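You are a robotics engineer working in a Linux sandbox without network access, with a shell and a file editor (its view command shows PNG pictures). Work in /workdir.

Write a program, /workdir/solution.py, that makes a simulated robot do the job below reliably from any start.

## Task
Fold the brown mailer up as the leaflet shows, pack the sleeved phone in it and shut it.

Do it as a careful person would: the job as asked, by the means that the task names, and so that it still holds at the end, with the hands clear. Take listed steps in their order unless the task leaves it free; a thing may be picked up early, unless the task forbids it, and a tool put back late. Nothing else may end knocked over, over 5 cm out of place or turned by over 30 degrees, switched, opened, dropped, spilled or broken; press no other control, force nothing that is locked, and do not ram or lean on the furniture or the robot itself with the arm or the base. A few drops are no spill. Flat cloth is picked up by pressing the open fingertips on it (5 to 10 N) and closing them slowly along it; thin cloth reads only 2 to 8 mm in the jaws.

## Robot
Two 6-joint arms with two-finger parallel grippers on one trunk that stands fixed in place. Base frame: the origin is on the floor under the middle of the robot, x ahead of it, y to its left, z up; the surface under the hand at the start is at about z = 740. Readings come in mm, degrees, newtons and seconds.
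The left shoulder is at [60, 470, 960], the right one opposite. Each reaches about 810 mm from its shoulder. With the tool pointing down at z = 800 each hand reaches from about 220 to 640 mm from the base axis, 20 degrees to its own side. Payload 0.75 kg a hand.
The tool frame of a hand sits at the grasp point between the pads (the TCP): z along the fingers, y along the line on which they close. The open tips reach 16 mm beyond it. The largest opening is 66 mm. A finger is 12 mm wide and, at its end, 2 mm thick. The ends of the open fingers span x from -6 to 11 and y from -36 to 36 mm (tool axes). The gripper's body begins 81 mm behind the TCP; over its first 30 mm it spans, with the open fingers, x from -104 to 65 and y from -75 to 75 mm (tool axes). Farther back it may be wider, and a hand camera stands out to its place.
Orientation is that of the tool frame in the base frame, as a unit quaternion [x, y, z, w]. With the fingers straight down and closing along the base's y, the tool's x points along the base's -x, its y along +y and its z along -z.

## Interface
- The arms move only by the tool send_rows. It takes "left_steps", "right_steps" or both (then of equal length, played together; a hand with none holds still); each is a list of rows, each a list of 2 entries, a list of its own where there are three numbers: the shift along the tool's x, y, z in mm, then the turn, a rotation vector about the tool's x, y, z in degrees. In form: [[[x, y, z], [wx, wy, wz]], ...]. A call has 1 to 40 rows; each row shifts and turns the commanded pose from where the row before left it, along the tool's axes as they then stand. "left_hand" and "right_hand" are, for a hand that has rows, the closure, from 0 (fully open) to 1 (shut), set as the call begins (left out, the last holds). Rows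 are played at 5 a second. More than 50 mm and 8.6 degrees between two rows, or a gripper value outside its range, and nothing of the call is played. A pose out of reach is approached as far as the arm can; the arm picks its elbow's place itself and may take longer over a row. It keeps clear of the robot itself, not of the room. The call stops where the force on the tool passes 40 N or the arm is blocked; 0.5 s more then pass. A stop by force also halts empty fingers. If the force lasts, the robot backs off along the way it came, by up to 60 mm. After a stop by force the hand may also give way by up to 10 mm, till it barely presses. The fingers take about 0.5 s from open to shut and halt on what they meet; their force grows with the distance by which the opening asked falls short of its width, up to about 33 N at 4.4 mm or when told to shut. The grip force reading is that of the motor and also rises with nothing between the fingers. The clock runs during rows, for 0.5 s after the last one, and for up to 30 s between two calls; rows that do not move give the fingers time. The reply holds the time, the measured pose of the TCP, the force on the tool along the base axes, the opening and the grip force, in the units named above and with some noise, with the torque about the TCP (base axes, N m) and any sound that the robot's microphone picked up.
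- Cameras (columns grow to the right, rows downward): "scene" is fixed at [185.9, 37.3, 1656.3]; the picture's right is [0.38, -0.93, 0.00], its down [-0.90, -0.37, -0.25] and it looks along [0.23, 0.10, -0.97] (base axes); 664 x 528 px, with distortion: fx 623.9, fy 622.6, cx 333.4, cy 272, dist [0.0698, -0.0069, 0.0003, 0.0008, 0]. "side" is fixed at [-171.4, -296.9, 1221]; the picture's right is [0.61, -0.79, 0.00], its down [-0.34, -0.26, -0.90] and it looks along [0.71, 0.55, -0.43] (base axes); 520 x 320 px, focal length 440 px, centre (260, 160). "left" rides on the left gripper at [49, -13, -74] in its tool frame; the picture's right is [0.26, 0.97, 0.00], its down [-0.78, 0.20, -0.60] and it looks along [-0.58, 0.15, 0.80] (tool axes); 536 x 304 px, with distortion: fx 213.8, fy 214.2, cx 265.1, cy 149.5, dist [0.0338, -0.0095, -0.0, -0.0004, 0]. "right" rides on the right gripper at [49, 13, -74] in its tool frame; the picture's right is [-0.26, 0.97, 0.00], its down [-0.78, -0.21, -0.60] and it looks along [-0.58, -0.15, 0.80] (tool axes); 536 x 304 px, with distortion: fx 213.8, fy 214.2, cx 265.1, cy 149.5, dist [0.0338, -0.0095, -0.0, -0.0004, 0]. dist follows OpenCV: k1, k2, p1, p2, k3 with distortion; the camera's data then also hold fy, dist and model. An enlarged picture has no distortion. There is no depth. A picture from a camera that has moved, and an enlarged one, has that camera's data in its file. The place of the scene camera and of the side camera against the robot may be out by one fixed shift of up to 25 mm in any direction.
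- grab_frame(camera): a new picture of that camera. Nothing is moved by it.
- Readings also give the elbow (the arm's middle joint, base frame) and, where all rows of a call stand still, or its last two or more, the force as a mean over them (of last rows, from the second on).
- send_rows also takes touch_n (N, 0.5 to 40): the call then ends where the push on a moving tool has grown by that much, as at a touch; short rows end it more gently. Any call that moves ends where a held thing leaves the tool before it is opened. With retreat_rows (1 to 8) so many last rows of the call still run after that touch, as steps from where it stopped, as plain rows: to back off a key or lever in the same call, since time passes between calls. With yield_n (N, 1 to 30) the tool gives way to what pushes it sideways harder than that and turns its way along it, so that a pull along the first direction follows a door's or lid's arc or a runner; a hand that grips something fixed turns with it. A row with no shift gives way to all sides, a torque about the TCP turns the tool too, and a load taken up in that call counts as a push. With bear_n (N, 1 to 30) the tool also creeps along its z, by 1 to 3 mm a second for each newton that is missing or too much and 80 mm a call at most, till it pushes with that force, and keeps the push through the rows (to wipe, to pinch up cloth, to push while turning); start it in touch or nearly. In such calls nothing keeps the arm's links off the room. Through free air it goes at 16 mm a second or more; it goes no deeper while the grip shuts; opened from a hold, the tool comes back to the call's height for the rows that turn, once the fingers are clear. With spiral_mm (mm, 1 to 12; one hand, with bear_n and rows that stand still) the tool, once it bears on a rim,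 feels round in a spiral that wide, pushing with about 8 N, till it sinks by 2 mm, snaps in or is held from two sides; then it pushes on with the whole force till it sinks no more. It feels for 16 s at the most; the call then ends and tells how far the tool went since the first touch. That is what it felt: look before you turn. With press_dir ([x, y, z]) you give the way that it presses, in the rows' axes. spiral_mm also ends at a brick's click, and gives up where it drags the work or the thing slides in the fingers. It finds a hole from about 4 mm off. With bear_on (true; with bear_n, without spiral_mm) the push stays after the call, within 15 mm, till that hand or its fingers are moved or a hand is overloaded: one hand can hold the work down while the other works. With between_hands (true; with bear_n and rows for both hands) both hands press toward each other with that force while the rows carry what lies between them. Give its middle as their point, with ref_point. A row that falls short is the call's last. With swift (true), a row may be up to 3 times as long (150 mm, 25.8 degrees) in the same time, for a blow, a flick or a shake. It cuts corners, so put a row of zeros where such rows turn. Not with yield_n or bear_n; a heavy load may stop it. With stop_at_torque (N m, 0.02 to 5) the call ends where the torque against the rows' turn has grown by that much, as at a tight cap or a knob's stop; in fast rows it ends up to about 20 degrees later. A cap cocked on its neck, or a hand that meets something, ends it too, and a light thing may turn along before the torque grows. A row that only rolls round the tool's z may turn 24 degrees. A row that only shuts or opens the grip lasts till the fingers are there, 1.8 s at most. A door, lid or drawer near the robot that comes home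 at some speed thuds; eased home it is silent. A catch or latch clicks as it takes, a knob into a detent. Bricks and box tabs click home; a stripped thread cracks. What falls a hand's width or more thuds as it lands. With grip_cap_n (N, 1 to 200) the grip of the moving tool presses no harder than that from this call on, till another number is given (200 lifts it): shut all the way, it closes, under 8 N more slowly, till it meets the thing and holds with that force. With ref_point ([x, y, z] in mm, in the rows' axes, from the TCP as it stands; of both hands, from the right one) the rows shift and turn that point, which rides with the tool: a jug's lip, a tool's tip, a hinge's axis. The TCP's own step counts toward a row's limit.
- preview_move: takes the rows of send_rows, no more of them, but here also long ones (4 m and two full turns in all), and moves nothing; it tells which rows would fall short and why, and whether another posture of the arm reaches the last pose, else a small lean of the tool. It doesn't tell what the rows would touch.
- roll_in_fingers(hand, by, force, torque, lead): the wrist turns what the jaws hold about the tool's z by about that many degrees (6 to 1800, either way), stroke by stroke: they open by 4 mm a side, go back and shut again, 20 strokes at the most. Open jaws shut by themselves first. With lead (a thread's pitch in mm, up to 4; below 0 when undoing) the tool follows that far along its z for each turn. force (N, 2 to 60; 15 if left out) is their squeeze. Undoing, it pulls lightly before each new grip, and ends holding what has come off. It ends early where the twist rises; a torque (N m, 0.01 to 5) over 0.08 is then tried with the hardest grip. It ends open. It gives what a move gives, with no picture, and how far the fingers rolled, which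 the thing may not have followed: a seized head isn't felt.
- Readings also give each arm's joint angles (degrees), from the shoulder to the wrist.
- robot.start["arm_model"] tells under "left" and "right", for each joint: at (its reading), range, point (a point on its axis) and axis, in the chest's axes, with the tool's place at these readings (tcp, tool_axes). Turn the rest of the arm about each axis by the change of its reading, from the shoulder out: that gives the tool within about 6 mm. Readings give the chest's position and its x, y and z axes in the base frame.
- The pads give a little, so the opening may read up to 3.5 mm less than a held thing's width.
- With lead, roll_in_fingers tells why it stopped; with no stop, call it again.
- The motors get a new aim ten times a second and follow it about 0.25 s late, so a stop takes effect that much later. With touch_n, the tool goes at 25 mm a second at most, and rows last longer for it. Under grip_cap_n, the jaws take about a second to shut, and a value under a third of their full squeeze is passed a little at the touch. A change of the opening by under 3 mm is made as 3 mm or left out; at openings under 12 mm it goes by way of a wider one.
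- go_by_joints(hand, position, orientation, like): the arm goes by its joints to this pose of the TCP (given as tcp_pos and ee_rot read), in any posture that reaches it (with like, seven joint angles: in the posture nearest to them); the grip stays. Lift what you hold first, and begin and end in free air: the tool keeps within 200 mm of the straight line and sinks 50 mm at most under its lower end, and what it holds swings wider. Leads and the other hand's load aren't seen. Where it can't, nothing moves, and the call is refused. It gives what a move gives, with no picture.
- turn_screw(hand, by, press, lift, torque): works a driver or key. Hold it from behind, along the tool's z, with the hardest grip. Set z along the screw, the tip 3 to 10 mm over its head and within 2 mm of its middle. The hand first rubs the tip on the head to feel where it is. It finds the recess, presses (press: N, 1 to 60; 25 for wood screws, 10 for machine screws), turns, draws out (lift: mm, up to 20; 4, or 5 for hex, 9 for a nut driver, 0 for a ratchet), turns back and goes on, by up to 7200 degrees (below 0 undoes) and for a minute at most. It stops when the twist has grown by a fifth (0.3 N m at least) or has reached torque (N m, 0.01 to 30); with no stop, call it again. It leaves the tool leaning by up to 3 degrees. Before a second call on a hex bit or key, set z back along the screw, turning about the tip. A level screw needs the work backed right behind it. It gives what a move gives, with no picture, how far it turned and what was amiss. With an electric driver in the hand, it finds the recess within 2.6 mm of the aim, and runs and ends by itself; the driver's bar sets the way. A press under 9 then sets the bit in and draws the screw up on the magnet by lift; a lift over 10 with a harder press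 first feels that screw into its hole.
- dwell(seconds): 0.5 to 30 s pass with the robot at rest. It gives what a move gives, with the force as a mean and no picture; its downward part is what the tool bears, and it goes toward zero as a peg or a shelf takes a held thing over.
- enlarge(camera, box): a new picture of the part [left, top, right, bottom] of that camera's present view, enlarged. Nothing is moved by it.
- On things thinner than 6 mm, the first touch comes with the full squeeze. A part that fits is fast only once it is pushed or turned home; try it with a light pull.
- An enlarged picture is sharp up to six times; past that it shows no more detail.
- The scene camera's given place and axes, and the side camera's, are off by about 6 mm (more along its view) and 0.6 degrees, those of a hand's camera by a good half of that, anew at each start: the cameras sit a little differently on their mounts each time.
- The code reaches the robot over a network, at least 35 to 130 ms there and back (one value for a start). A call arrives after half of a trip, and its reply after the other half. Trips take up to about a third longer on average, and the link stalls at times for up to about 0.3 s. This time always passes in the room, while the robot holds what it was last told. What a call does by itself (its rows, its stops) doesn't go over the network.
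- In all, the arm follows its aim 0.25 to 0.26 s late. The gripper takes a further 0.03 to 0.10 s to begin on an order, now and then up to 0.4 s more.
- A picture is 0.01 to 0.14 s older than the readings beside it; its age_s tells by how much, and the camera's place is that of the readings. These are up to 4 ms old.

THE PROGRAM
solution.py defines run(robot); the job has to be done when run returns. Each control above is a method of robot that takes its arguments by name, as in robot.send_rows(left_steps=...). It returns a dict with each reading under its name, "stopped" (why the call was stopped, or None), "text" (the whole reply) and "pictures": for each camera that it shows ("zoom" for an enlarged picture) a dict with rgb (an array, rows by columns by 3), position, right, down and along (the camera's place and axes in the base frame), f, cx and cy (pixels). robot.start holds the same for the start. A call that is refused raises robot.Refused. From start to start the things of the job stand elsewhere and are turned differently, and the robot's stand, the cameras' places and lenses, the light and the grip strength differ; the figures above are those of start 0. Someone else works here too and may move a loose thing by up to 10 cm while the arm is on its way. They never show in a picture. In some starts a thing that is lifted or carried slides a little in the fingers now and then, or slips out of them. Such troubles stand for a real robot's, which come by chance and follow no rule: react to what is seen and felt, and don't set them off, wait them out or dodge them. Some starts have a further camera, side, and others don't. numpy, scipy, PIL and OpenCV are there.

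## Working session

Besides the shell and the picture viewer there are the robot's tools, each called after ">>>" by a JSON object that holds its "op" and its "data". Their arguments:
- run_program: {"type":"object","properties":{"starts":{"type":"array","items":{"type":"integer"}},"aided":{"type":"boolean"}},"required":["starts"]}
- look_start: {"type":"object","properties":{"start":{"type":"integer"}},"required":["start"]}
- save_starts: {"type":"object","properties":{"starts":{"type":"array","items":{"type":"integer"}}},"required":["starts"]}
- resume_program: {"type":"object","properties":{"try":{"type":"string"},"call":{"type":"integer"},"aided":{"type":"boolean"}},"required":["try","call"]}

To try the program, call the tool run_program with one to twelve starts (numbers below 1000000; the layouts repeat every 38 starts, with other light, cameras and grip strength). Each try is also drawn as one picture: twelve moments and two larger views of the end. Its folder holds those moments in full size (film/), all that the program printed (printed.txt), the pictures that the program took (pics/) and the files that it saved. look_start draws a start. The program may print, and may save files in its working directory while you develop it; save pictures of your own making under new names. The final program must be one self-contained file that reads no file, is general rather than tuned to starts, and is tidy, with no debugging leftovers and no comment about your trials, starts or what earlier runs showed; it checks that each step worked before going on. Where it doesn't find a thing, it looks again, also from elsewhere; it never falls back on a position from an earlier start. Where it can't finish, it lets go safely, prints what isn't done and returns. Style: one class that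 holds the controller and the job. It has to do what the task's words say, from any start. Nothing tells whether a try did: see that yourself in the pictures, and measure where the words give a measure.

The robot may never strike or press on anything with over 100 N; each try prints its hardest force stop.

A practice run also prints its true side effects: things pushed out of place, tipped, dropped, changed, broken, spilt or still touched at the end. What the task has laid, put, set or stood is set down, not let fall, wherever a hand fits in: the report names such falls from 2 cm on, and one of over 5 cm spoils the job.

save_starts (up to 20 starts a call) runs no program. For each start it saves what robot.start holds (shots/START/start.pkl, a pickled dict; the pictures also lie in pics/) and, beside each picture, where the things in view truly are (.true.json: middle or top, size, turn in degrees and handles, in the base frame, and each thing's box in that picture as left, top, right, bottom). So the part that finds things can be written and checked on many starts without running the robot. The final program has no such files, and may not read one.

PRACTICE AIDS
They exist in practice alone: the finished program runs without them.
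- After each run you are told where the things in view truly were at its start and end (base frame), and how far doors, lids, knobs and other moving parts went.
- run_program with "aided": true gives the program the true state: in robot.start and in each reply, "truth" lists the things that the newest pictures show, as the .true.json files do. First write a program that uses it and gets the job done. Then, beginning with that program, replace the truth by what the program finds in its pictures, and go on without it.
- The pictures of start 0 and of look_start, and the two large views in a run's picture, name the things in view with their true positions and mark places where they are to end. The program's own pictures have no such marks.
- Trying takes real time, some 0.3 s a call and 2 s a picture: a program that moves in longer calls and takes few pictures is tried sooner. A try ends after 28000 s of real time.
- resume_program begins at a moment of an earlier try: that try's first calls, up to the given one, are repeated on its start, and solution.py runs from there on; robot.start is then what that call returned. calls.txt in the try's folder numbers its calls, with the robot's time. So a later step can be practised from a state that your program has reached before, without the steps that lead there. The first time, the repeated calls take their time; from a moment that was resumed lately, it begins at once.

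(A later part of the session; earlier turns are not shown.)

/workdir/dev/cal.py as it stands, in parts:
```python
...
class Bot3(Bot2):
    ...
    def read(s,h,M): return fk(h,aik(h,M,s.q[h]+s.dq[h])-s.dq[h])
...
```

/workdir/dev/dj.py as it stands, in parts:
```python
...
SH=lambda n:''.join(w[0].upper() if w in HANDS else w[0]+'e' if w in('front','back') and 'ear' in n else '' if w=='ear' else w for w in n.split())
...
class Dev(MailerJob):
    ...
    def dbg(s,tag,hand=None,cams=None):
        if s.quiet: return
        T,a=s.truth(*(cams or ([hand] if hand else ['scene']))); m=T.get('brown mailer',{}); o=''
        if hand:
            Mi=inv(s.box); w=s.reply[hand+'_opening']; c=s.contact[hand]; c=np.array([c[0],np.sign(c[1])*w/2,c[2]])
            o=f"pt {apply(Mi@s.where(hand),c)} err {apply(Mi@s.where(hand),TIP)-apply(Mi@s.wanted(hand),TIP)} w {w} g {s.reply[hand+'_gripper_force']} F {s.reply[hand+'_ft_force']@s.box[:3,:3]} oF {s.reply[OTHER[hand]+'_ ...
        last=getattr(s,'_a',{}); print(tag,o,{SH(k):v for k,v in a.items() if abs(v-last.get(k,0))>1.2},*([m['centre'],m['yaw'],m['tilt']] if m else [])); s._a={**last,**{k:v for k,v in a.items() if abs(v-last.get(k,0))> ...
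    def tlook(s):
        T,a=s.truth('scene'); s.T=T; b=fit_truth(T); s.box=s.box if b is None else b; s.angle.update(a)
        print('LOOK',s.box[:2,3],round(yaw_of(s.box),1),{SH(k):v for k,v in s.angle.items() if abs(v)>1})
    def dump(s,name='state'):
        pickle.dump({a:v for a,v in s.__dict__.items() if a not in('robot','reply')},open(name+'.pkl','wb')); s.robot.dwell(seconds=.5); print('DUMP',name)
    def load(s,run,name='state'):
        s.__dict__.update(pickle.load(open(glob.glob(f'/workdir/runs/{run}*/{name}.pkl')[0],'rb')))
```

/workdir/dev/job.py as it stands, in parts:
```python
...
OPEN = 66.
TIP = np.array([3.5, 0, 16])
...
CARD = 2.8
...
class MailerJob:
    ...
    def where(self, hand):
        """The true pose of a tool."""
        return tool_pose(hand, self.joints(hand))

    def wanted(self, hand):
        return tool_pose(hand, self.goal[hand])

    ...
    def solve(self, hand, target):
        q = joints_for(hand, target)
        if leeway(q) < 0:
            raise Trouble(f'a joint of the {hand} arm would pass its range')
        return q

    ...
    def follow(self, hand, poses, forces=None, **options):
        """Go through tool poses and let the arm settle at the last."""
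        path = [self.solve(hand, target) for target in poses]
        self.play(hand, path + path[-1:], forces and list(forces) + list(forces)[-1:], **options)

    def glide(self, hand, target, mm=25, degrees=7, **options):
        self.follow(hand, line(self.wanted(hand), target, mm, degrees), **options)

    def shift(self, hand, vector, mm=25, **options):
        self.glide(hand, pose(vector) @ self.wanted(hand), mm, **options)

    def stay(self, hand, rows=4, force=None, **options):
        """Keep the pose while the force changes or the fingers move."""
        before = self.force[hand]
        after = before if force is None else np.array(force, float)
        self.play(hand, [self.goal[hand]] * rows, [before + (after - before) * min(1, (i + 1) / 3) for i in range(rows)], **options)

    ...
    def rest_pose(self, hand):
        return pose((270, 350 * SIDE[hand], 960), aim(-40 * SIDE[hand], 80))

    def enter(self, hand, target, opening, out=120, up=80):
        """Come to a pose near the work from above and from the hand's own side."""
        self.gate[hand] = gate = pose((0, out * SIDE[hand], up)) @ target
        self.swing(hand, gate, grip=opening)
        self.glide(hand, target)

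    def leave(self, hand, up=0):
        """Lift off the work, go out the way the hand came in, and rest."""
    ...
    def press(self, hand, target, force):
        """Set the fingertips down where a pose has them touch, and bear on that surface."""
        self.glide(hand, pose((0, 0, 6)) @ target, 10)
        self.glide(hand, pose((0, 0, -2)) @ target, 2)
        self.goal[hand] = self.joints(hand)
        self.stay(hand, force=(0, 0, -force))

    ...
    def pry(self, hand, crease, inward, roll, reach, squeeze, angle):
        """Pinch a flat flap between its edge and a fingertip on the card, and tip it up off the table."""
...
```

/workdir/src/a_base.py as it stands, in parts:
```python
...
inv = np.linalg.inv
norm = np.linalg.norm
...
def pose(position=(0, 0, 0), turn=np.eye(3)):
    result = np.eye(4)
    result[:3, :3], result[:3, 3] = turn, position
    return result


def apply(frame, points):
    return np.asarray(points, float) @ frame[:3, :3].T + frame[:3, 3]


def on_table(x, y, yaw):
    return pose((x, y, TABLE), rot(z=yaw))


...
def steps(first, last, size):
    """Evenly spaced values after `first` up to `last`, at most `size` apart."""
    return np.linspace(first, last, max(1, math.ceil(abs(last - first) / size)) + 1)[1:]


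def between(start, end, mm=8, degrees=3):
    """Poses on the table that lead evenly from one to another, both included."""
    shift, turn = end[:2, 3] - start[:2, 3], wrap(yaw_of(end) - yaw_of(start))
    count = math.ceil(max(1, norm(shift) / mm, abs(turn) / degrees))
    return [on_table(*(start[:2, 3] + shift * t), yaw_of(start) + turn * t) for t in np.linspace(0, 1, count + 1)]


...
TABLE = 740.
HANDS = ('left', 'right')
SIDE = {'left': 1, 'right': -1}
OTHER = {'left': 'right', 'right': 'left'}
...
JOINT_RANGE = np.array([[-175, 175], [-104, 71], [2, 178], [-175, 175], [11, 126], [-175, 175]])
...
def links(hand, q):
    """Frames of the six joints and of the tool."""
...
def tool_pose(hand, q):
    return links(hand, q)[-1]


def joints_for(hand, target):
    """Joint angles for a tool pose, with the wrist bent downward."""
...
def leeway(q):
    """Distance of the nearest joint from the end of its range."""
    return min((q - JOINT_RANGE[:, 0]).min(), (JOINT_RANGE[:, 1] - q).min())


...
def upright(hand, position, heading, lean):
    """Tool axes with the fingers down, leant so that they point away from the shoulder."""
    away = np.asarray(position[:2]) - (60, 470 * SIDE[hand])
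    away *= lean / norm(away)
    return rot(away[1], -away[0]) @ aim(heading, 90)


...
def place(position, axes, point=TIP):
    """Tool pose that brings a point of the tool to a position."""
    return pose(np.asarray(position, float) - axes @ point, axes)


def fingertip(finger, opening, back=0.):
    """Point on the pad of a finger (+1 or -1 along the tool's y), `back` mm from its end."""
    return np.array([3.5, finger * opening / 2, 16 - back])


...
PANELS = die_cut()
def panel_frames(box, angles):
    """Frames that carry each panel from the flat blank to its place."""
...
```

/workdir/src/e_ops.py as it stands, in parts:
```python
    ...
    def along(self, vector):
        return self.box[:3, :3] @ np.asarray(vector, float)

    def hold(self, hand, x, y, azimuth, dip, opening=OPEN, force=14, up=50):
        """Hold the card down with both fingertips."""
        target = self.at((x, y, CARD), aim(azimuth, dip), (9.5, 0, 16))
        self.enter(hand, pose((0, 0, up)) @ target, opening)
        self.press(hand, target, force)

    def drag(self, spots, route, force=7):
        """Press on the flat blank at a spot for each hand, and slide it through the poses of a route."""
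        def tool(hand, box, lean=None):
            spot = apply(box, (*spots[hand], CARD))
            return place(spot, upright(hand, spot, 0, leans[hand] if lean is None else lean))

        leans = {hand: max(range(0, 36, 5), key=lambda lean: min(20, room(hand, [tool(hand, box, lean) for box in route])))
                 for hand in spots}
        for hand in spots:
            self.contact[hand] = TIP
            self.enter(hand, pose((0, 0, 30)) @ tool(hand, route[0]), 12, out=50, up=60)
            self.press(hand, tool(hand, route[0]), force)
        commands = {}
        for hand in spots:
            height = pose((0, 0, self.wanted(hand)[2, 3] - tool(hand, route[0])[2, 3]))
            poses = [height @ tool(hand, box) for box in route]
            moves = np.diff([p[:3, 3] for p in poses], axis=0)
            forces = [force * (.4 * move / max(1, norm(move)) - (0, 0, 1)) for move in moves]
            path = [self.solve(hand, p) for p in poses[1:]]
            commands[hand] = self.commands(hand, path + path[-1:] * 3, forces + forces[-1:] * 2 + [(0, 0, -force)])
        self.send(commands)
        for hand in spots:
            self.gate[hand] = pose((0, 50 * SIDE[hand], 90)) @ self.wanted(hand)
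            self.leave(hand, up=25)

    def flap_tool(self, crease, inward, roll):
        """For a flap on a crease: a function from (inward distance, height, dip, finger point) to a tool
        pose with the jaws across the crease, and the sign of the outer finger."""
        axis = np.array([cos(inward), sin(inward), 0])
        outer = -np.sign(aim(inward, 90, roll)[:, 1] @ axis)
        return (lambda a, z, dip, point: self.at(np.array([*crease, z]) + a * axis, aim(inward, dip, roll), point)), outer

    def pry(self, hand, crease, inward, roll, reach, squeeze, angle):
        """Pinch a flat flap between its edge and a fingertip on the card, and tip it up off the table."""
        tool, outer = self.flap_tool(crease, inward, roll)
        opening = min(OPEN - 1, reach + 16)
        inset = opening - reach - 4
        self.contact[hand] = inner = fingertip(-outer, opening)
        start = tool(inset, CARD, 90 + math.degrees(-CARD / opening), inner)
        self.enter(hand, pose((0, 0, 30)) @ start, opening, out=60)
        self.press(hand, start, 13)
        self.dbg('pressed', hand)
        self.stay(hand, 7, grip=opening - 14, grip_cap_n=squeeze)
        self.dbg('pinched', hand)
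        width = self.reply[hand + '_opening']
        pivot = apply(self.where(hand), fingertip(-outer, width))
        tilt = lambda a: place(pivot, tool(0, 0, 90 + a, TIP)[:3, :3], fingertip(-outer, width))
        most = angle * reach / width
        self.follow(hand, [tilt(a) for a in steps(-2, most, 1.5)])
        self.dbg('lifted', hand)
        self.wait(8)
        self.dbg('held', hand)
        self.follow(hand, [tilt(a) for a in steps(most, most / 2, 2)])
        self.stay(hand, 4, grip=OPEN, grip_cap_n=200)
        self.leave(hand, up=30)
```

```bash
cd /workdir; cat > dev/dry.py <<'E'
"""offline dry run: reach and clearances"""
from dj import *
from scipy.spatial import cKDTree
def _loft(secs,step):
    P=[]
    for (s0,*a),(s1,*b) in zip(secs,secs[1:]):
        for t in np.linspace(0,1,max(2,int((s1-s0)/step)+1)):
            x0,x1,y0,y1=np.array(a)*(1-t)+np.array(b)*t; z=16-(s0+(s1-s0)*t)
            xs=np.linspace(x0,x1,max(2,int((x1-x0)/step)+1)); ys=np.linspace(y0,y1,max(2,int((y1-y0)/step)+1))
            P+=[(x,y,z) for i,x in enumerate(xs) for j,y in enumerate(ys) if t in(0,1) or i in(0,len(xs)-1) or j in(0,len(ys)-1)]
    return np.array(P)
FING=_loft([(0,-2.5,9.5,0,2),(52,-20,17,3.2,25),(80,-30,22,5,31),(97,-30,25,5,31)],4)
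def _body(g):
    return np.vstack([_loft(s,9) for s in ([(97,-35,25,-75,75),(125,-35,25,-75,75)],[(125,-30,30,-30,30),(216,-30,30,-30,30)],[(105,-104,-60,-23,23),(160,-104,-60,-23,23)],
      [(130,-60,-30,-15,15),(170,-60,-30,-15,15)],[(90,42,65,-13*g-12,-13*g+12),(115,25,65,-13*g-12,-13*g+12)])])
BODY={h:_body(SIDE[h]) for h in HANDS}
def fingers(w): return np.vstack([FING+[0,w/2,0],(FING+[0,w/2,0])*[1,-1,1]])
def poly_dist(P,o):
    a=np.array(o,float); b=np.roll(a,-1,0); e=b-a; keep=(e*e).sum(1)>1e-9; a=a[keep]; e=e[keep]; b=b[keep]
    d=P[:,None,:2]-a; t=np.clip((d*e).sum(2)/(e*e).sum(1),0,1); r=np.linalg.norm(d-t[...,None]*e,axis=2).min(1)
    y=P[:,None,1]; ins=(((a[:,1]>y)!=(b[:,1]>y))&(d[...,0]<e[:,0]*d[...,1]/np.where(e[:,1]==0,1e-9,e[:,1]))).sum(1)%2==1
    return np.hypot(np.where(ins,0,r),np.maximum(0,abs(P[:,2]-1.4)-1.4))
def panels_dist(P,F,skip=(),far=30):
    best=(far,'')
    for n,(_,_,_,o) in PANELS.items():
        if n in skip: continue
        L=apply(inv(F[n]),P); o=np.array(o); m=(abs(L[:,2])<best[0]+3)&(L[:,:2]>o.min(0)-best[0]).all(1)&(L[:,:2]<o.max(0)+best[0]).all(1)
        if m.any():
            d=poly_dist(L[m],o).min()
            if d<best[0]: best=(d,n)
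    return best
def cloud(h,M,w):
    f=fingers(w); b=apply(M,BODY[h])
    try:
        q=joints_for(h,M); F=links(h,q); arm=np.linspace(F[2][:3,3],F[4][:3,3],16); b=np.vstack([b,arm-[0,0,25],arm+[0,25,0],arm-[0,25,0]])
    except Trouble: q=None
    return apply(M,f[f[:,2]<10]),b,q
def report(h,M,w,box,ang,skip=()):
    F=panel_frames(box,ang); f,b,q=cloud(h,M,w); A=np.vstack([f,b])
    flat=tuple(n for n in PANELS if F[n][2,2]>.999 and abs(F[n][2,3]-TABLE)<2)
    slab=np.hypot(np.maximum(0,A[:,0]-170),np.maximum(0,np.maximum(A[:,2]-833,785-A[:,2]))).min()
    return dict(f=panels_dist(f,F,tuple(skip)+flat),b=panels_dist(b,F),tab=b[:,2].min()-740,slab=slab,q=q,xmax=A[:,0].max())
def apart(Ml,wl,Mr,wr):
    a=np.vstack(cloud('left',Ml,wl)[:2]); b=np.vstack(cloud('right',Mr,wr)[:2]); return cKDTree(a).query(b,distance_upper_bound=99)[0].min().clip(0,99)
def show(r): return f"fing {r['f'][0]:.0f} {SH(r['f'][1])} body {r['b'][0]:.0f} {SH(r['b'][1])} tab {r['tab']:.0f} slab {r['slab']:.0f} xmax {r['xmax']:.0f} q {None if r['q'] is None else np.round(r['q']).astype(int).tolist()}"
class Dry(Dev):
    skip=(); quiet=True; every=2
    def __init__(s,box,angle={}):
        s._g={h:joints_for(h,s.rest_pose(h)) for h in HANDS}; s.goal={}
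        class R: start={h+'_opening':66 for h in HANDS}
        super().__init__(R); s.box=box; s.angle.update(angle); s.worst={}; s.rows=0
    def read_pose(s,h): return tool_pose(h,s.goal.get(h,s._g[h]))
    def commands(s,h,path,forces=None):
        o=OTHER[h]
        for q in list(path)[::-s.every]:
            M=tool_pose(h,q); r=report(h,M,s.opening[h],s.box,s.angle,s.skip)
            for k,v in (('fing',r['f']),('body',r['b']),('tab',(r['tab'],'')),('slab',(r['slab'],'')),('-x',(-r['xmax'],'')),('lee',(leeway(q),f'j{1+np.argmin(np.minimum(q-JOINT_RANGE[:,0],JOINT_RANGE[:,1]-q))}')),
                ('hands',(apart(*((M,s.opening[h],s.wanted(o),s.opening[o]) if h=='left' else (s.wanted(o),s.opening[o],M,s.opening[h]))),''))):
                if k not in s.worst or v[0]<s.worst[k][0]: s.worst[k]=(v[0],h[0]+':'+SH(v[1]))
        s.rows+=len(path); return super().commands(h,path,forces)
    def send(s,c,**k):
        for h in HANDS: s.reply[h+'_opening']=s.opening[h]
    def jump(s,h,M): s.goal[h]=s.solve(h,M)
    def wait(s,t): s.rows+=5*t
    def dbg(s,tag,*a,**k): s.mark(tag)
    def mark(s,tag=''):
        if s.worst: print(f'{tag:10}',' | '.join(f'{k} {v:.0f} {n}' for k,(v,n) in s.worst.items()),f'| t {s.rows/5:.0f}')
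        s.worst={}
E
sed -i 's/    away \*= lean \/ norm(away)/    away = away * lean \/ norm(away)/' src/a_base.py
cat > dev/t1.py <<'E'
from dry import *
for xc in (315,380):
  for yc in (10,50):
    print(xc,yc)
    for h,args in (('left',((-25,-54),90,90,45,12,25)),('left',((-25,-54),90,-90,45,12,25)),('right',((-25,-54),90,90,45,12,25)),('right',((-25,-54),90,-90,45,12,25)),('left',((0,203.5),-90,90,39,12,25)),('left',((0,203.5),-90,-90,39,12,25))):
        j=Dry(on_table(xc,yc,0)); j.dbg=lambda *a:0
        try: j.pry(h,*args); j.mark(f'{h} {args[:3]}')
        except Trouble as e: print(h,args[:3],e)
E
cd dev; time python3 t1.py
```

```text
315 10
left ((-25, -54), 90, 90) fing 30 l: | body 30 l: | tab 68 l: | slab 58 l: | -x -443 l: | lee 5 l:j2 | hands 99 l: | t 27
left ((-25, -54), 90, -90) fing 30 l: | body 30 l: | tab 68 l: | slab 13 l: | -x -410 l: | lee 6 l:j2 | hands 99 l: | t 27
right ((-25, -54), 90, 90) fing 30 r: | body 30 r: | tab 68 r: | slab 58 r: | -x -411 r: | lee 16 r:j2 | hands 99 r: | t 25
right ((-25, -54), 90, -90) fing 30 r: | body 30 r: | tab 68 r: | slab 13 r: | -x -377 r: | lee 16 r:j2 | hands 99 r: | t 26
left ((0, 203.5), -90, 90) fing 30 l: | body 30 l: | tab 67 l: | slab 38 l: | -x -377 l: | lee 20 l:j5 | hands 99 l: | t 27
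left ((0, 203.5), -90, -90) fing 30 l: | body 30 l: | tab 67 l: | slab 84 l: | -x -423 l: | lee 20 l:j5 | hands 99 l: | t 24
315 50
left ((-25, -54), 90, 90) fing 30 l: | body 30 l: | tab 68 l: | slab 58 l: | -x -431 l: | lee 15 l:j2 | hands 99 l: | t 26
left ((-25, -54), 90, -90) fing 30 l: | body 30 l: | tab 68 l: | slab 13 l: | -x -398 l: | lee 16 l:j2 | hands 99 l: | t 26
right ((-25, -54), 90, 90) fing 30 r: | body 30 r: | tab 68 r: | slab 58 r: | -x -418 r: | lee 6 r:j2 | hands 99 r: | t 26
right ((-25, -54), 90, -90) fing 30 r: | body 30 r: | tab 68 r: | slab 13 r: | -x -385 r: | lee 7 r:j2 | hands 99 r: | t 26
left ((0, 203.5), -90, 90) fing 30 l: | body 30 l: | tab 67 l: | slab 38 l: | -x -377 l: | lee 17 l:j5 | hands 99 l: | t 27
left ((0, 203.5), -90, -90) fing 30 l: | body 30 l: | tab 67 l: | slab 83 l: | -x -423 l: | lee 18 l:j5 | hands 99 l: | t 24
380 10
left ((-25, -54), 90, 90) the left hand cannot reach so far
left ((-25, -54), 90, -90) the left hand cannot reach so far
right ((-25, -54), 90, 90) fing 30 r: | body 30 r: | tab 68 r: | slab 123 r: | -x -463 r: | lee 8 r:j2 | hands 99 r: | t 26
right ((-25, -54), 90, -90) fing 30 r: | body 30 r: | tab 68 r: | slab 78 r: | -x -417 r: | lee 9 r:j2 | hands 99 r: | t 26
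left ((0, 203.5), -90, 90) fing 30 l: | body 30 l: | tab 67 l: | slab 103 l: | -x -442 l: | lee 21 l:j6 | hands 99 l: | t 27
left ((0, 203.5), -90, -90) fing 30 l: | body 30 l: | tab 67 l: | slab 136 l: | -x -488 l: | lee 27 l:j5 | hands 99 l: | t 25
380 50
left ((-25, -54), 90, 90) fing 30 l: | body 30 l: | tab 68 l: | slab 123 l: | -x -476 l: | lee 7 l:j2 | hands 99 l: | t 27
left ((-25, -54), 90, -90) fing 30 l: | body 30 l: | tab 68 l: | slab 78 l: | -x -434 l: | lee 8 l:j2 | hands 99 l: | t 27
right ((-25, -54), 90, 90) a joint of the right arm would pass its range
right ((-25, -54), 90, -90) a joint of the right arm would pass its range
left ((0, 203.5), -90, 90) fing 30 l: | body 30 l: | tab 67 l: | slab 103 l: | -x -442 l: | lee 15 l:j6 | hands 99 l: | t 27
left ((0, 203.5), -90, -90) fing 30 l: | body 30 l: | tab 67 l: | slab 136 l: | -x -488 l: | lee 24 l:j5 | hands 99 l: | t 24
real	0m8.857s
user	0m8.502s
sys	0m0.181s
```

```bash
cd /workdir; cat >> src/e_ops.py <<'E'

    def bend(self, hand, poses, forces, calls):
        """Follow poses against a load, in several calls, and make up for the arm's give after each."""
        extra = np.zeros(3)
        for part in np.array_split(np.arange(len(poses)), calls):
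            self.follow(hand, [pose(extra) @ poses[i] for i in part], [forces[i] for i in part])
            point = self.contact[hand]
            extra = np.clip(extra + .7 * (apply(poses[part[-1]], point) - apply(self.where(hand), point)), -10, 10)
            self.dbg('bend', hand)
        return extra

    def raise_flap(self, hand, crease, inward, roll, reach, first, last, moment, dip, opening=30, tip=7):
        """Get the lower finger under the edge of a flap and carry the flap round its crease."""
        tool, outer = self.flap_tool(crease, inward, roll)
        self.contact[hand] = point = fingertip(outer, opening)
        axis = self.along((cos(inward), sin(inward), 0))

        def at(angle):
            slant = min(angle, dip(angle))
            a = -reach * cos(angle) - MID * sin(angle) + tip * cos(max(angle, dip(angle)))
            z = MID + reach * sin(angle) - MID * cos(angle) - tip * sin(max(angle, dip(angle)))
            return tool(a, max(z, 3), dip(angle), point)

        start = at(first)
        self.enter(hand, pose(-20 * axis + (0, 0, 20)) @ start, opening, out=30)
        self.glide(hand, pose(-20 * axis) @ start, 8)
        self.glide(hand, start, 6)
        self.dbg('under', hand)
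        angles = steps(first, last, 250 / reach)
        forces = [moment / reach * min(1, (a - first) / 12) * (sin(a) * axis + (0, 0, cos(a))) for a in angles]
        extra = self.bend(hand, [at(a) for a in angles], forces, 5)
        self.follow(hand, [pose(extra) @ at(last)])
        self.wait(12)
        self.dbg('held', hand)
        angles = steps(last, .5 * last, 250 / reach)
        self.follow(hand, [at(a) for a in angles], [np.zeros(3)] * len(angles))
        self.shift(hand, -25 * axis + (0, 0, 10))
        self.dbg('off', hand)
        self.leave(hand)
E
cat > dev/t1.py <<'E'
from dry import *
for xc in (315,380):
  for yc in (10,40):
    print(xc,yc)
    for roll in (90,-90):
        j=Dry(on_table(xc,yc,0)); j.dbg=lambda *a:0; j.skip=('front',)
        try:
            j.hold('left',0,0,-90,45); j.mark('hold')
            j.raise_flap('right',(-25,-54),90,roll,45,14,145,280,lambda a:48); j.mark(f'F {roll}')
            j.leave('left',20); j.mark('leave')
        except Trouble as e: print(roll,e)
E
cd dev; python3 t1.py
```

```text
315 10
hold       fing 30 l: | body 22 l:lid | tab 25 l: | slab 70 l: | -x -390 l: | lee 15 l:j5 | hands 99 l: | t 6
F 90       fing 30 r: | body 30 r: | tab 38 r: | slab 58 r: | -x -398 r: | lee 12 r:j5 | hands 15 r: | t 36
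leave      fing 30 l: | body 22 l:lid | tab 25 l: | slab 70 l: | -x -390 l: | lee 16 l:j5 | hands 99 l: | t 40
hold       fing 30 l: | body 22 l:lid | tab 25 l: | slab 70 l: | -x -390 l: | lee 15 l:j5 | hands 99 l: | t 6
F -90      fing 30 r: | body 30 r: | tab 38 r: | slab 12 r: | -x -372 r: | lee 12 r:j5 | hands 15 r: | t 38
leave      fing 30 l: | body 22 l:lid | tab 25 l: | slab 70 l: | -x -390 l: | lee 16 l:j5 | hands 99 l: | t 43
315 40
hold       fing 30 l: | body 22 l:lid | tab 25 l: | slab 70 l: | -x -390 l: | lee 17 l:j5 | hands 99 l: | t 6
F 90       fing 30 r: | body 30 r: | tab 38 r: | slab 58 r: | -x -399 r: | lee 11 r:j5 | hands 15 r: | t 35
leave      fing 30 l: | body 22 l:lid | tab 25 l: | slab 70 l: | -x -390 l: | lee 17 l:j5 | hands 99 l: | t 40
hold       fing 30 l: | body 22 l:lid | tab 25 l: | slab 70 l: | -x -390 l: | lee 17 l:j5 | hands 99 l: | t 6
F -90      fing 30 r: | body 30 r: | tab 38 r: | slab 12 r: | -x -375 r: | lee 10 r:j5 | hands 15 r: | t 38
leave      fing 30 l: | body 22 l:lid | tab 25 l: | slab 70 l: | -x -390 l: | lee 17 l:j5 | hands 99 l: | t 43
380 10
hold       fing 30 l: | body 22 l:lid | tab 25 l: | slab 135 l: | -x -455 l: | lee 20 l:j5 | hands 99 l: | t 6
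F 90       fing 30 r: | body 30 r: | tab 38 r: | slab 123 r: | -x -463 r: | lee 17 r:j5 | hands 15 r: | t 35
leave      fing 30 l: | body 22 l:lid | tab 25 l: | slab 135 l: | -x -455 l: | lee 20 l:j5 | hands 99 l: | t 40
hold       fing 30 l: | body 22 l:lid | tab 25 l: | slab 135 l: | -x -455 l: | lee 20 l:j5 | hands 99 l: | t 6
F -90      fing 30 r: | body 30 r: | tab 38 r: | slab 77 r: | -x -417 r: | lee 11 r:j6 | hands 15 r: | t 38
leave      fing 30 l: | body 22 l:lid | tab 25 l: | slab 135 l: | -x -455 l: | lee 20 l:j5 | hands 99 l: | t 43
380 40
hold       fing 30 l: | body 22 l:lid | tab 25 l: | slab 134 l: | -x -455 l: | lee 21 l:j5 | hands 99 l: | t 7
F 90       fing 30 r: | body 30 r: | tab 38 r: | slab 123 r: | -x -463 r: | lee 17 r:j5 | hands 15 r: | t 36
leave      fing 30 l: | body 22 l:lid | tab 25 l: | slab 134 l: | -x -455 l: | lee 21 l:j5 | hands 99 l: | t 41
hold       fing 30 l: | body 22 l:lid | tab 25 l: | slab 134 l: | -x -455 l: | lee 21 l:j5 | hands 99 l: | t 7
F -90      fing 30 r: | body 30 r: | tab 38 r: | slab 77 r: | -x -417 r: | lee 2 r:j6 | hands 15 r: | t 39
leave      fing 30 l: | body 22 l:lid | tab 25 l: | slab 134 l: | -x -455 l: | lee 21 l:j5 | hands 99 l: | t 44
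```

```bash
cd /workdir; grep -n dwell runs/034_start25/calls.txt; python3 - <<'E'
s=open('src/e_ops.py').read()
s=s.replace("        self.send(commands)\n","        self.send(commands)\n        self.dbg('dragged', 'left'); self.dbg('dragged', 'right')\n")
s=s.replace("(.4 * move","(.6 * move").replace("        slant = min(angle, dip(angle))\n    ","")
open('src/e_ops.py','w').write(s)
E
cat > solution.py <<'E'
import sys; sys.path.insert(0,'/workdir/dev')
from dj import *
def run(robot):
    j=Dev(robot); j.load('034','y0')
    j.drag({'left':(-25,130),'right':(15,-75)},between(j.box,on_table(350,25,0)))
    j.tlook(); j.dump('y0')
    j.pry('right',(-25,-54),90,90,45,12,25); j.tlook()
    j.pry('left',(0,203.5),-90,-90,39,12,25); j.tlook(); j.dump('pried')
    j.hold('left',0,0,-90,45); j.dbg('hold','left')
    j.raise_flap('right',(-25,-54),90,90,45,j.angle['front'],145,280,lambda a:48)
    j.leave('left',20); j.tlook(); j.dump('F')
E
```

```text
56:56 103.4 s dwell
```

>>> {"op": "resume_program", "data": {"try": "034_start25", "call": 56, "aided": true}}

```text
start 25: the program crashed; ended at 232 s after 72 calls; force stops 1, the hardest at 40 N; side effects: none; picture: runs/035_start25/film.png
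truly, at the start (base frame, mm): brown mailer middle [374.0, 25.0, 741.0], turned -91.0 degrees; sleeved phone middle [375.0, -280.0, 756.0], turned -137.0 degrees; brown mailer inside top [378.0, 25.0, 743.0], turned -91.0 degrees; brown mailer right inner wall middle [370.0, -142.0, 741.0], turned to 0.0 degrees (shut 90.0, open 0.0); brown mailer right wall top middle [371.0, -117.0, 741.0], turned to 0.0 degrees (shut 90.0, open 0.0); blue parts tray middle [375.0, -280.0, 745.0], turned -137.0 degrees; brown mailer right outer wall middle [371.0, -91.0, 741.0], turned to 0.0 degrees (shut 90.0, open 0.0); brown mailer right front ear middle [296.0, -86.0, 741.0], turned to -0.0 degrees (shut 90.0, open 0.0); brown mailer right back ear middle [446.0, -90.0, 741.0], turned to 0.0 degrees (shut 90.0, open 0.0); brown mailer front wall middle [298.0, 27.0, 741.0], turned to 0.0 degrees (shut 90.0, open 0.0); brown mailer left front ear middle [301.0, 140.0, 741.0], turned to -0.0 degrees (shut 90.0, open 0.0); brown mailer left outer wall middle [377.0, 141.0, 741.0], turned to 0.0 degrees (shut 90.0, open 0.0); brown mailer left wall top middle [377.0, 167.0, 741.0], turned to 0.0 degrees (shut 90.0, open 0.0); brown mailer right lid wing middle [525.0, -76.0, 741.0], turned to 0.0 degrees (shut 90.0, open 0.0); brown mailer left inner wall middle [378.0, 192.0, 741.0], turned to 0.0 degrees (shut 90.0, open 0.0); brown mailer back wall middle [451.0, 23.0, 741.0], turned to -0.0 degrees (shut 90.0, open 0.0)
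truly, at the end (base frame, mm): brown mailer middle [348.0, 26.0, 742.0], turned -7.0 degrees; sleeved phone middle [375.0, -280.0, 756.0], turned -137.0 degrees; brown mailer inside top [349.0, 30.0, 743.0], turned -7.0 degrees; brown mailer front wall middle [338.0, -49.0, 742.0], turned to 0.0 degrees (shut 90.0, open 0.0); brown mailer back wall middle [358.0, 102.0, 742.0], turned to 0.0 degrees (shut 90.0, open 0.0); brown mailer left front ear middle [226.0, -34.0, 742.0], turned to 0.1 degrees (shut 90.0, open 0.0); brown mailer right outer wall middle [463.0, 11.0, 742.0], turned to 0.1 degrees (shut 90.0, open 0.0); brown mailer left outer wall middle [233.0, 41.0, 742.0], turned to 0.8 degrees (shut 90.0, open 0.0); brown mailer right back ear middle [470.0, 86.0, 742.0], turned to 0.4 degrees (shut 90.0, open 0.0); brown mailer left back ear middle [246.0, 116.0, 742.0], turned to 0.5 degrees (shut 90.0, open 0.0); brown mailer right front ear middle [451.0, -63.0, 742.0], turned to 0.1 degrees (shut 90.0, open 0.0); brown mailer right wall top middle [489.0, 8.0, 742.0], turned to -0.0 degrees (shut 90.0, open 0.0); brown mailer left wall top middle [208.0, 45.0, 742.0], turned to 0.5 degrees (shut 90.0, open 0.0); brown mailer lid middle [368.0, 177.0, 742.0], turned to -0.0 degrees (shut 90.0, open 0.0); brown mailer right inner wall middle [514.0, 5.0, 742.0], turned to -0.0 degrees (shut 90.0, open 0.0); brown mailer left inner wall middle [183.0, 48.0, 743.0], turned to -0.0 degrees (shut 90.0, open 0.0)
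truly, parts that move: brown mailer right inner wall turns from 90 (shut) to 0 (open) degrees: 0 at the start, 0 to 0 on the way, -0 at the end; brown mailer right wall top turns from 90 (shut) to 0 (open) degrees: 0 at the start, 0 to 0 on the way, -0 at the end; brown mailer right outer wall turns from 90 (shut) to 0 (open) degrees: 0 at the start, 0 to 0.1 on the way, 0.1 at the end; brown mailer right front ear turns from 90 (shut) to 0 (open) degrees: -0 at the start, -0 to 0.1 on the way, 0.1 at the end; brown mailer right back ear turns from 90 (shut) to 0 (open) degrees: 0 at the start, 0 to 0.4 on the way, 0.4 at the end; brown mailer front wall turns from 90 (shut) to 0 (open) degrees: 0 at the start, 0 to 0.5 on the way, 0 at the end; brown mailer left front ear turns from 90 (shut) to 0 (open) degrees: -0 at the start, -0 to 0.1 on the way, 0.1 at the end; brown mailer left outer wall turns from 90 (shut) to 0 (open) degrees: 0 at the start, -0.1 to 0.8 on the way, 0.8 at the end
-1.1] {} [344.0, 28.0, 741.0] -7.0 0
lifted pt [-26.9 -51.2   4. ] err [-0.4  0.5 -0.2] w 46.6 g 0.1 F [-3.2 -6.5 13.4] oF [ 1.3 -1.5 -1. ] {} [344.0, 27.0, 741.0] -7.0 0
held pt [-26.9 -51.2   4. ] err [-0.4  0.6 -0.2] w 46.4 g 0.1 F [-0.3 -3.9 14.4] oF [ 0.6 -0.3  0.2] {} [344.0, 27.0, 741.0] -7.0 0
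LOOK [344.6  31.6] -7.8 {}
pressed pt [  0.2 193.    0.9] err [ 0.4  0.1 -0.5] w 55.2 g 0.8 F [ 3.1 -2.5 17.6] oF [ 3.2  3.2 -0.3] {} [345.0, 31.0, 742.0] -8.0 0
pinched pt [ -0.4 194.4   0.9] err [-0.3 -1.2 -0.4] w 49.8 g 9.8 F [ 0.  -3.2 13.2] oF [ 3.3  2.3 -0.3] {} [345.0, 32.0, 741.0] -8.0 0
lifted pt [ -0.6 195.6   1.8] err [-0.1 -2.3 -0.6] w 42.1 g 0.0 F [-4.3 -0.1 14.2] oF [ 0.9  0.5 -1.5] {'tuck': 4.6} [345.0, 34.0, 742.0] -8.0 0
held pt [ -0.6 195.6   1.7] err [-0.  -2.5 -0.7] w 41.9 g 0.0 F [-3.3  0.6 16. ] oF [ 1.3  2.4 -0.1] {} [345.0, 34.0, 742.0] -8.0 0
LOOK [346.1  27.5] -7.5 {'tuck': 4.6}
DUMP pried
hold pt [ 1.6 -4.4  7.9] err [ 0.2 -0.4 -0.4] w 65.5 g 0.2 F [-1.3  0.1 17. ] oF [ 1.6  0.8 -0.2] {} [348.0, 25.0, 741.0] -7.0 0
Traceback (most recent call last):
  File "solution.py", line 10, in run
    j.raise_flap('right',(-25,-54),90,90,45,j.angle['front'],145,280,lambda a:48)
    ~~~~~~~~~~~~^^^^^^^^^^^^^^^^^^^^^^^^^^^^^^^^^^^^^^^^^^^^^^^^^^^^^^^^^^^^^^^^^
  File "/workdir/dev/job.py", line 475, in raise_flap
    self.glide(hand, start, 6)
    ~~~~~~~~~~^^^^^^^^^^^^^^^^
  File "/workdir/dev/job.py", line 320, in glide
    self.follow(hand, line(self.wanted(hand), target, mm, degrees), **options)
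    ~~~~~~~~~~~^^^^^^^^^^^^^^^^^^^^^^^^^^^^^^^^^^^^^^^^^^^^^^^^^^^^^^^^^^^^^^^
  File "/workdir/dev/job.py", line 317, in follow
    self.play(hand, path + path[-1:], forces and list(forces) + list(forces)[-1:], **options)
    ~~~~~~~~~^^^^^^^^^^^^^^^^^^^^^^^^^^^^^^^^^^^^^^^^^^^^^^^^^^^^^^^^^^^^^^^^^^^^^^^^^^^^^^^^
  File "/workdir/dev/job.py", line 312, in play
    self.send({hand: self.commands(hand, path, forces)}, **options)
    ~~~~~~~~~^^^^^^^^^^^^^^^^^^^^^^^^^^^^^^^^^^^^^^^^^^^^^^^^^^^^^^
  File "/workdir/dev/job.py", line 305, in send
    raise Trouble(cause)
job.Trouble: stopped in row 5 (left hand): the force on the tool passed its limit at 40 N (the readings are from after the stop); the commanded pose is now the measured one
```

```bash
cd /workdir; head -14 runs/035_start25/printed.txt; grep -n dwell runs/035_start25/calls.txt
```

```text
dragged pt [-48.5  81.    2.2] err [2.9 3.4 0.5] w 11.5 g 0.1 F [-2.8  4.4 10.7] oF [3.  6.2 4.9] {} [345.0, 31.0, 741.0] -7.0 0
dragged pt [  54.2 -106.9    4.7] err [ 1.6 -3.4  0.5] w 12.2 g 0.0 F [3.  6.2 4.9] oF [-2.8  4.4 10.7] {} [345.0, 31.0, 741.0] -7.0 0
LOOK [344.6  30.8] -7.2 {}
DUMP y0
pressed pt [-26.  -44.9   3.6] err [ 0.1 -0.5 -0. ] w 60.1 g 0.1 F [ 4.9 10.1 19.2] oF [ 1.5 -1.4 -1. ] {} [344.0, 30.0, 742.0] -7.0 0
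pinched pt [-26.5 -49.5   3.2] err [-0.4 -0.8 -0.1] w 51.4 g 9.4 F [ 0.8  1.7 16.9] oF [ 1.7 -0.9 -1.1] {} [344.0, 28.0, 741.0] -7.0 0
lifted pt [-26.9 -51.2   4. ] err [-0.4  0.5 -0.2] w 46.6 g 0.1 F [-3.2 -6.5 13.4] oF [ 1.3 -1.5 -1. ] {} [344.0, 27.0, 741.0] -7.0 0
held pt [-26.9 -51.2   4. ] err [-0.4  0.6 -0.2] w 46.4 g 0.1 F [-0.3 -3.9 14.4] oF [ 0.6 -0.3  0.2] {} [344.0, 27.0, 741.0] -7.0 0
LOOK [344.6  31.6] -7.8 {}
pressed pt [  0.2 193.    0.9] err [ 0.4  0.1 -0.5] w 55.2 g 0.8 F [ 3.1 -2.5 17.6] oF [ 3.2  3.2 -0.3] {} [345.0, 31.0, 742.0] -8.0 0
pinched pt [ -0.4 194.4   0.9] err [-0.3 -1.2 -0.4] w 49.8 g 9.8 F [ 0.  -3.2 13.2] oF [ 3.3  2.3 -0.3] {} [345.0, 32.0, 741.0] -8.0 0
lifted pt [ -0.6 195.6   1.8] err [-0.1 -2.3 -0.6] w 42.1 g 0.0 F [-4.3 -0.1 14.2] oF [ 0.9  0.5 -1.5] {'tuck': 4.6} [345.0, 34.0, 742.0] -8.0 0
held pt [ -0.6 195.6   1.7] err [-0.  -2.5 -0.7] w 41.9 g 0.0 F [-3.3  0.6 16. ] oF [ 1.3  2.4 -0.1] {} [345.0, 34.0, 742.0] -8.0 0
LOOK [346.1  27.5] -7.5 {'tuck': 4.6}
56:56 103.4 s dwell
79:79 137.8 s dwell
90:90 165.9 s dwell
109:109 203.9 s dwell
118:118 214.6 s dwell
```

```bash
cd /workdir; cat dev/exp23.py; cat runs/023*/printed.txt | cut -c1-200 | head -30; cat dev/exp25.py
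```

```text
import sys; sys.path.insert(0,'/workdir/dev')
from core import *
def run(robot):
    b=Core(robot); k=b.load('015'); M=k['M']; P=lambda x,y,z:app(M,[x,y,z]); D=lambda *v:M[:3,:3]@np.array(v,float); Mi=inv(M); h='left'
    RL=lambda be:aim(D(0,sind(be),-cosd(be)),x=D(-1,0,0)); X=-30
    def rep(t,cams=()):
        w=b.r['left_opening']; a=b.ang(*cams); m=b.truth.get('brown mailer',{})
        print(t,'O',app(Mi,b.tip(h,fing(-1,w))),'I',app(Mi,b.tip(h,fing(1,w))),w,b.r['left_gripper_force'],b.r['left_ft_force']@M[:3,:3],a,m.get('centre'),m.get('yaw'),m.get('tilt'))
    I=lambda y,z,be,w:at(P(X,y,z),RL(be),fing(1,w)); b.fpt[h]=fing(1,58)
    b.swing(left=I(-42,40,2,60),grip={h:60})
    b.mv(left=I(-42,8,2,60),mm=10); b.mv(left=I(-42,2.8,2.6,60),mm=2,hold=2); rep('down')
    b.rest(h,4,force=[0,0,-10]); rep('press',[h])
    b.rest(h,8,grip=0,grip_cap_n=12); rep('pinch',[h]); w=b.r['left_opening']
    for phi in (8,16,24,32,40):
        b.follow({h:[I(-43.5,2.8,-t,w) for t in np.linspace(phi-8,phi,6)[1:]]},hold=1); rep(phi,[h])
    b.follow({h:[I(-43.5,2.8,-t,w) for t in np.linspace(38,20,8)]},hold=1); rep('back',[h])
    b.rest(h,4,force=[0,0,0]); b.rest(h,4,grip=66); rep('open',[h])
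    b.fpt[h]=TIP
    C=lambda t,r:at(P(X,-54-r*cosd(t),1.4+r*sind(t)),RL(90-t))
    b.mv(left=at(P(X,-64,50),RL(10))); b.mv(left=at(P(X,-64,12),RL(10)),mm=6); rep('straddle',[h])
    b.rest(h,10,grip=0,grip_cap_n=200); rep('clamp',[h])
    b.dump(M=M)
down O [ -30.4 -102.4    0.7] I [-30.4 -42.6   3.3] 59.8 0.1 [0.2 1.  8.1] {} None None None
press O [ -30.5 -102.4    0.6] I [-30.2 -42.7   3.3] 59.8 0.0 [ 2.6  2.8 18.2] {} [374.0, 25.0, 742.0] -91.0 0
pinch O [ -30.3 -102.1    0.4] I [-30.1 -47.2   3. ] 55.0 10.0 [ 1.8  0.3 16.8] {} [371.0, 25.0, 741.0] -91.0 0
8 O [ -31.2 -100.6   10.8] I [-30.9 -46.9   3. ] 54.3 9.7 [-8.9 -8.2 15.6] {'front': 13.5} [371.0, 25.0, 741.0] -91.0 0
16 O [-31.4 -98.3  18.1] I [-31.2 -47.    3.1] 53.5 9.8 [-9.4 -7.5 16.6] {'front': 23.0} [372.0, 25.0, 741.0] -91.0 0
24 O [-31.2 -94.6  24.3] I [-31.1 -47.8   3.2] 51.4 8.3 [-9.2 -9.8 15.9] {'front': 32.3} [372.0, 24.0, 741.0] -91.0 0
32 O [-32.7 -77.   17.3] I [-32.7 -55.6   3.9] 25.2 0.1 [-5.  -3.7  5.8] {'front': 10.8, 'outerL': 0.5} [369.0, 25.0, 742.0] -91.0 0
40 O [-36.1 -65.4   6.4] I [-36.1 -65.4   6.4] 0.0 25.6 [-8.9 -9.4  2.4] {'front': 10.8, 'outerL': 0.5} [365.0, 26.0, 742.0] -91.0 0
back O [-34.9 -70.    4.5] I [-34.9 -70.    4.5] 0.0 25.7 [ 7.7  7.4 -0.7] {'front': 10.8, 'outerL': 0.5} [365.0, 26.0, 742.0] -91.0 0
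open O [ -29.2 -101.7   26.2] I [-29.  -39.9   4. ] 65.7 0.0 [ 3.   0.5 -1.4] {'front': 10.8, 'outerL': 0.3} [373.0, 24.0, 741.0] -91.0 0
straddle O [-29.8 -97.3   6.1] I [-29.5 -32.6  17.4] 65.7 0.0 [1.4 0.5 3.5] {'front': 7.7, 'outerL': 0.3} [373.0, 24.0, 746.0] -91.0 5
clamp O [-31.2 -65.5   8.6] I [-31.2 -65.5   8.6] 0.0 25.9 [2.1 0.7 1.1] {'front': 8.8, 'outerL': 0.3, 'back': -0.3, 'outerR': 0.4} [384.0, 22.0, 742.0] -93.0 0
dump state at 98.8
import sys; sys.path.insert(0,'/workdir/dev')
from core import *
def run(robot):
    b=Core(robot); k=b.load('015'); M=k['M']; P=lambda x,y,z:app(M,[x,y,z]); D=lambda *v:M[:3,:3]@np.array(v,float); Mi=inv(M); h='left'
    RL=lambda be:aim(D(0,sind(be),-cosd(be)),x=D(-1,0,0)); X=-35
    def rep(t,cams=(h,)):
        w=b.r['left_opening']; a=b.ang(*cams); m=b.truth.get('brown mailer',{})
        print(t,'O',app(Mi,b.tip(h,fing(-1,w)))[1:],'I',app(Mi,b.tip(h,fing(1,w)))[1:],w,b.r['left_gripper_force'],b.r['left_ft_force']@M[:3,:3],a.get('front'),m.get('centre'),m.get('yaw'),m.get('tilt'))
        return a.get('front',0)
    I=lambda y,z,be,w:at(P(X,y,z),RL(be),fing(1,w)); b.fpt[h]=fing(1,58)
    b.swing(left=I(-40,40,2,62),grip={h:62})
    b.mv(left=I(-40,8,2.5,62),mm=10); b.mv(left=I(-40,2.8,2.5,62),mm=2,hold=2)
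    b.rest(h,4,force=[0,0,-11])
    w=55; b.rest(h,5,grip=w); rep('pinch')
    for phi,w in ((6,55),(12,52),(20,52),(28,49),(36,49)):
        y=-99+w+2.5
        b.follow({h:[I(y,2.8,-t,w+2) for t in np.linspace(phi-6,phi,6)[1:]]},hold=1,grip={h:w}); rep(phi)
    b.follow({h:[I(y,2.8,-t,w+2) for t in np.linspace(34,22,6)]},hold=1); rep('back')
    b.rest(h,4,force=[0,0,0]); b.mv(left=I(y,10,-20,66),grip={h:66}); rep('open')
    b.dump(M=M)
```

```bash
cd /workdir; python3 - <<'E'
s=open('src/e_ops.py').read()
a=s.index("    def pry("); b=s.index("    def bend(")
s=s[:a]+'''    def pry(self, hand, crease, inward, roll, reach, angle, press=20, squeeze=18, slant=.3):
        """Pinch a flat flap between its edge and a fingertip on the card, and tip it up off the table."""
        tool, outer = self.flap_tool(crease, inward, roll)
        opening = min(OPEN - 1, reach + 16)
        self.contact[hand] = inner = fingertip(-outer, opening)
        level = -math.degrees(CARD / opening) - slant
        start = tool(opening - reach - 5, CARD, 90 + level, inner)
        self.enter(hand, pose((0, 0, 30)) @ start, opening, out=60)
        self.press(hand, start, press)
        self.dbg('pressed', hand)
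        self.stay(hand, 7, grip=opening - 22, grip_cap_n=squeeze)
        self.dbg('pinched', hand)
        width = self.reply[hand + '_opening']
        pivot = apply(self.wanted(hand), fingertip(-outer, width))
        tilt = lambda a: place(pivot, tool(0, 0, 90 + a, TIP)[:3, :3], fingertip(-outer, width))
        most = angle * reach / width + level
        for part in np.array_split(steps(level, most, 1.5), 4):
            self.follow(hand, [tilt(a) for a in part])
            self.dbg('lifted', hand)
        self.wait(6)
        self.dbg('held', hand)
        self.follow(hand, [tilt(a) for a in steps(most, most / 2, 2)])
        self.stay(hand, 4, force=(0, 0, -3), grip=OPEN, grip_cap_n=200)
        self.leave(hand, up=30)

'''+s[b:]
open('src/e_ops.py','w').write(s)
E
cat > solution.py <<'E'
import sys; sys.path.insert(0,'/workdir/dev')
from dj import *
def run(robot):
    j=Dev(robot); j.load('035','y0')
    j.pry('right',(-25,-54),90,90,45,27); j.tlook()
    j.pry('left',(0,203.5),-90,-90,39,27); j.tlook(); j.dump('pried')
E
```

```text
(no output)
```

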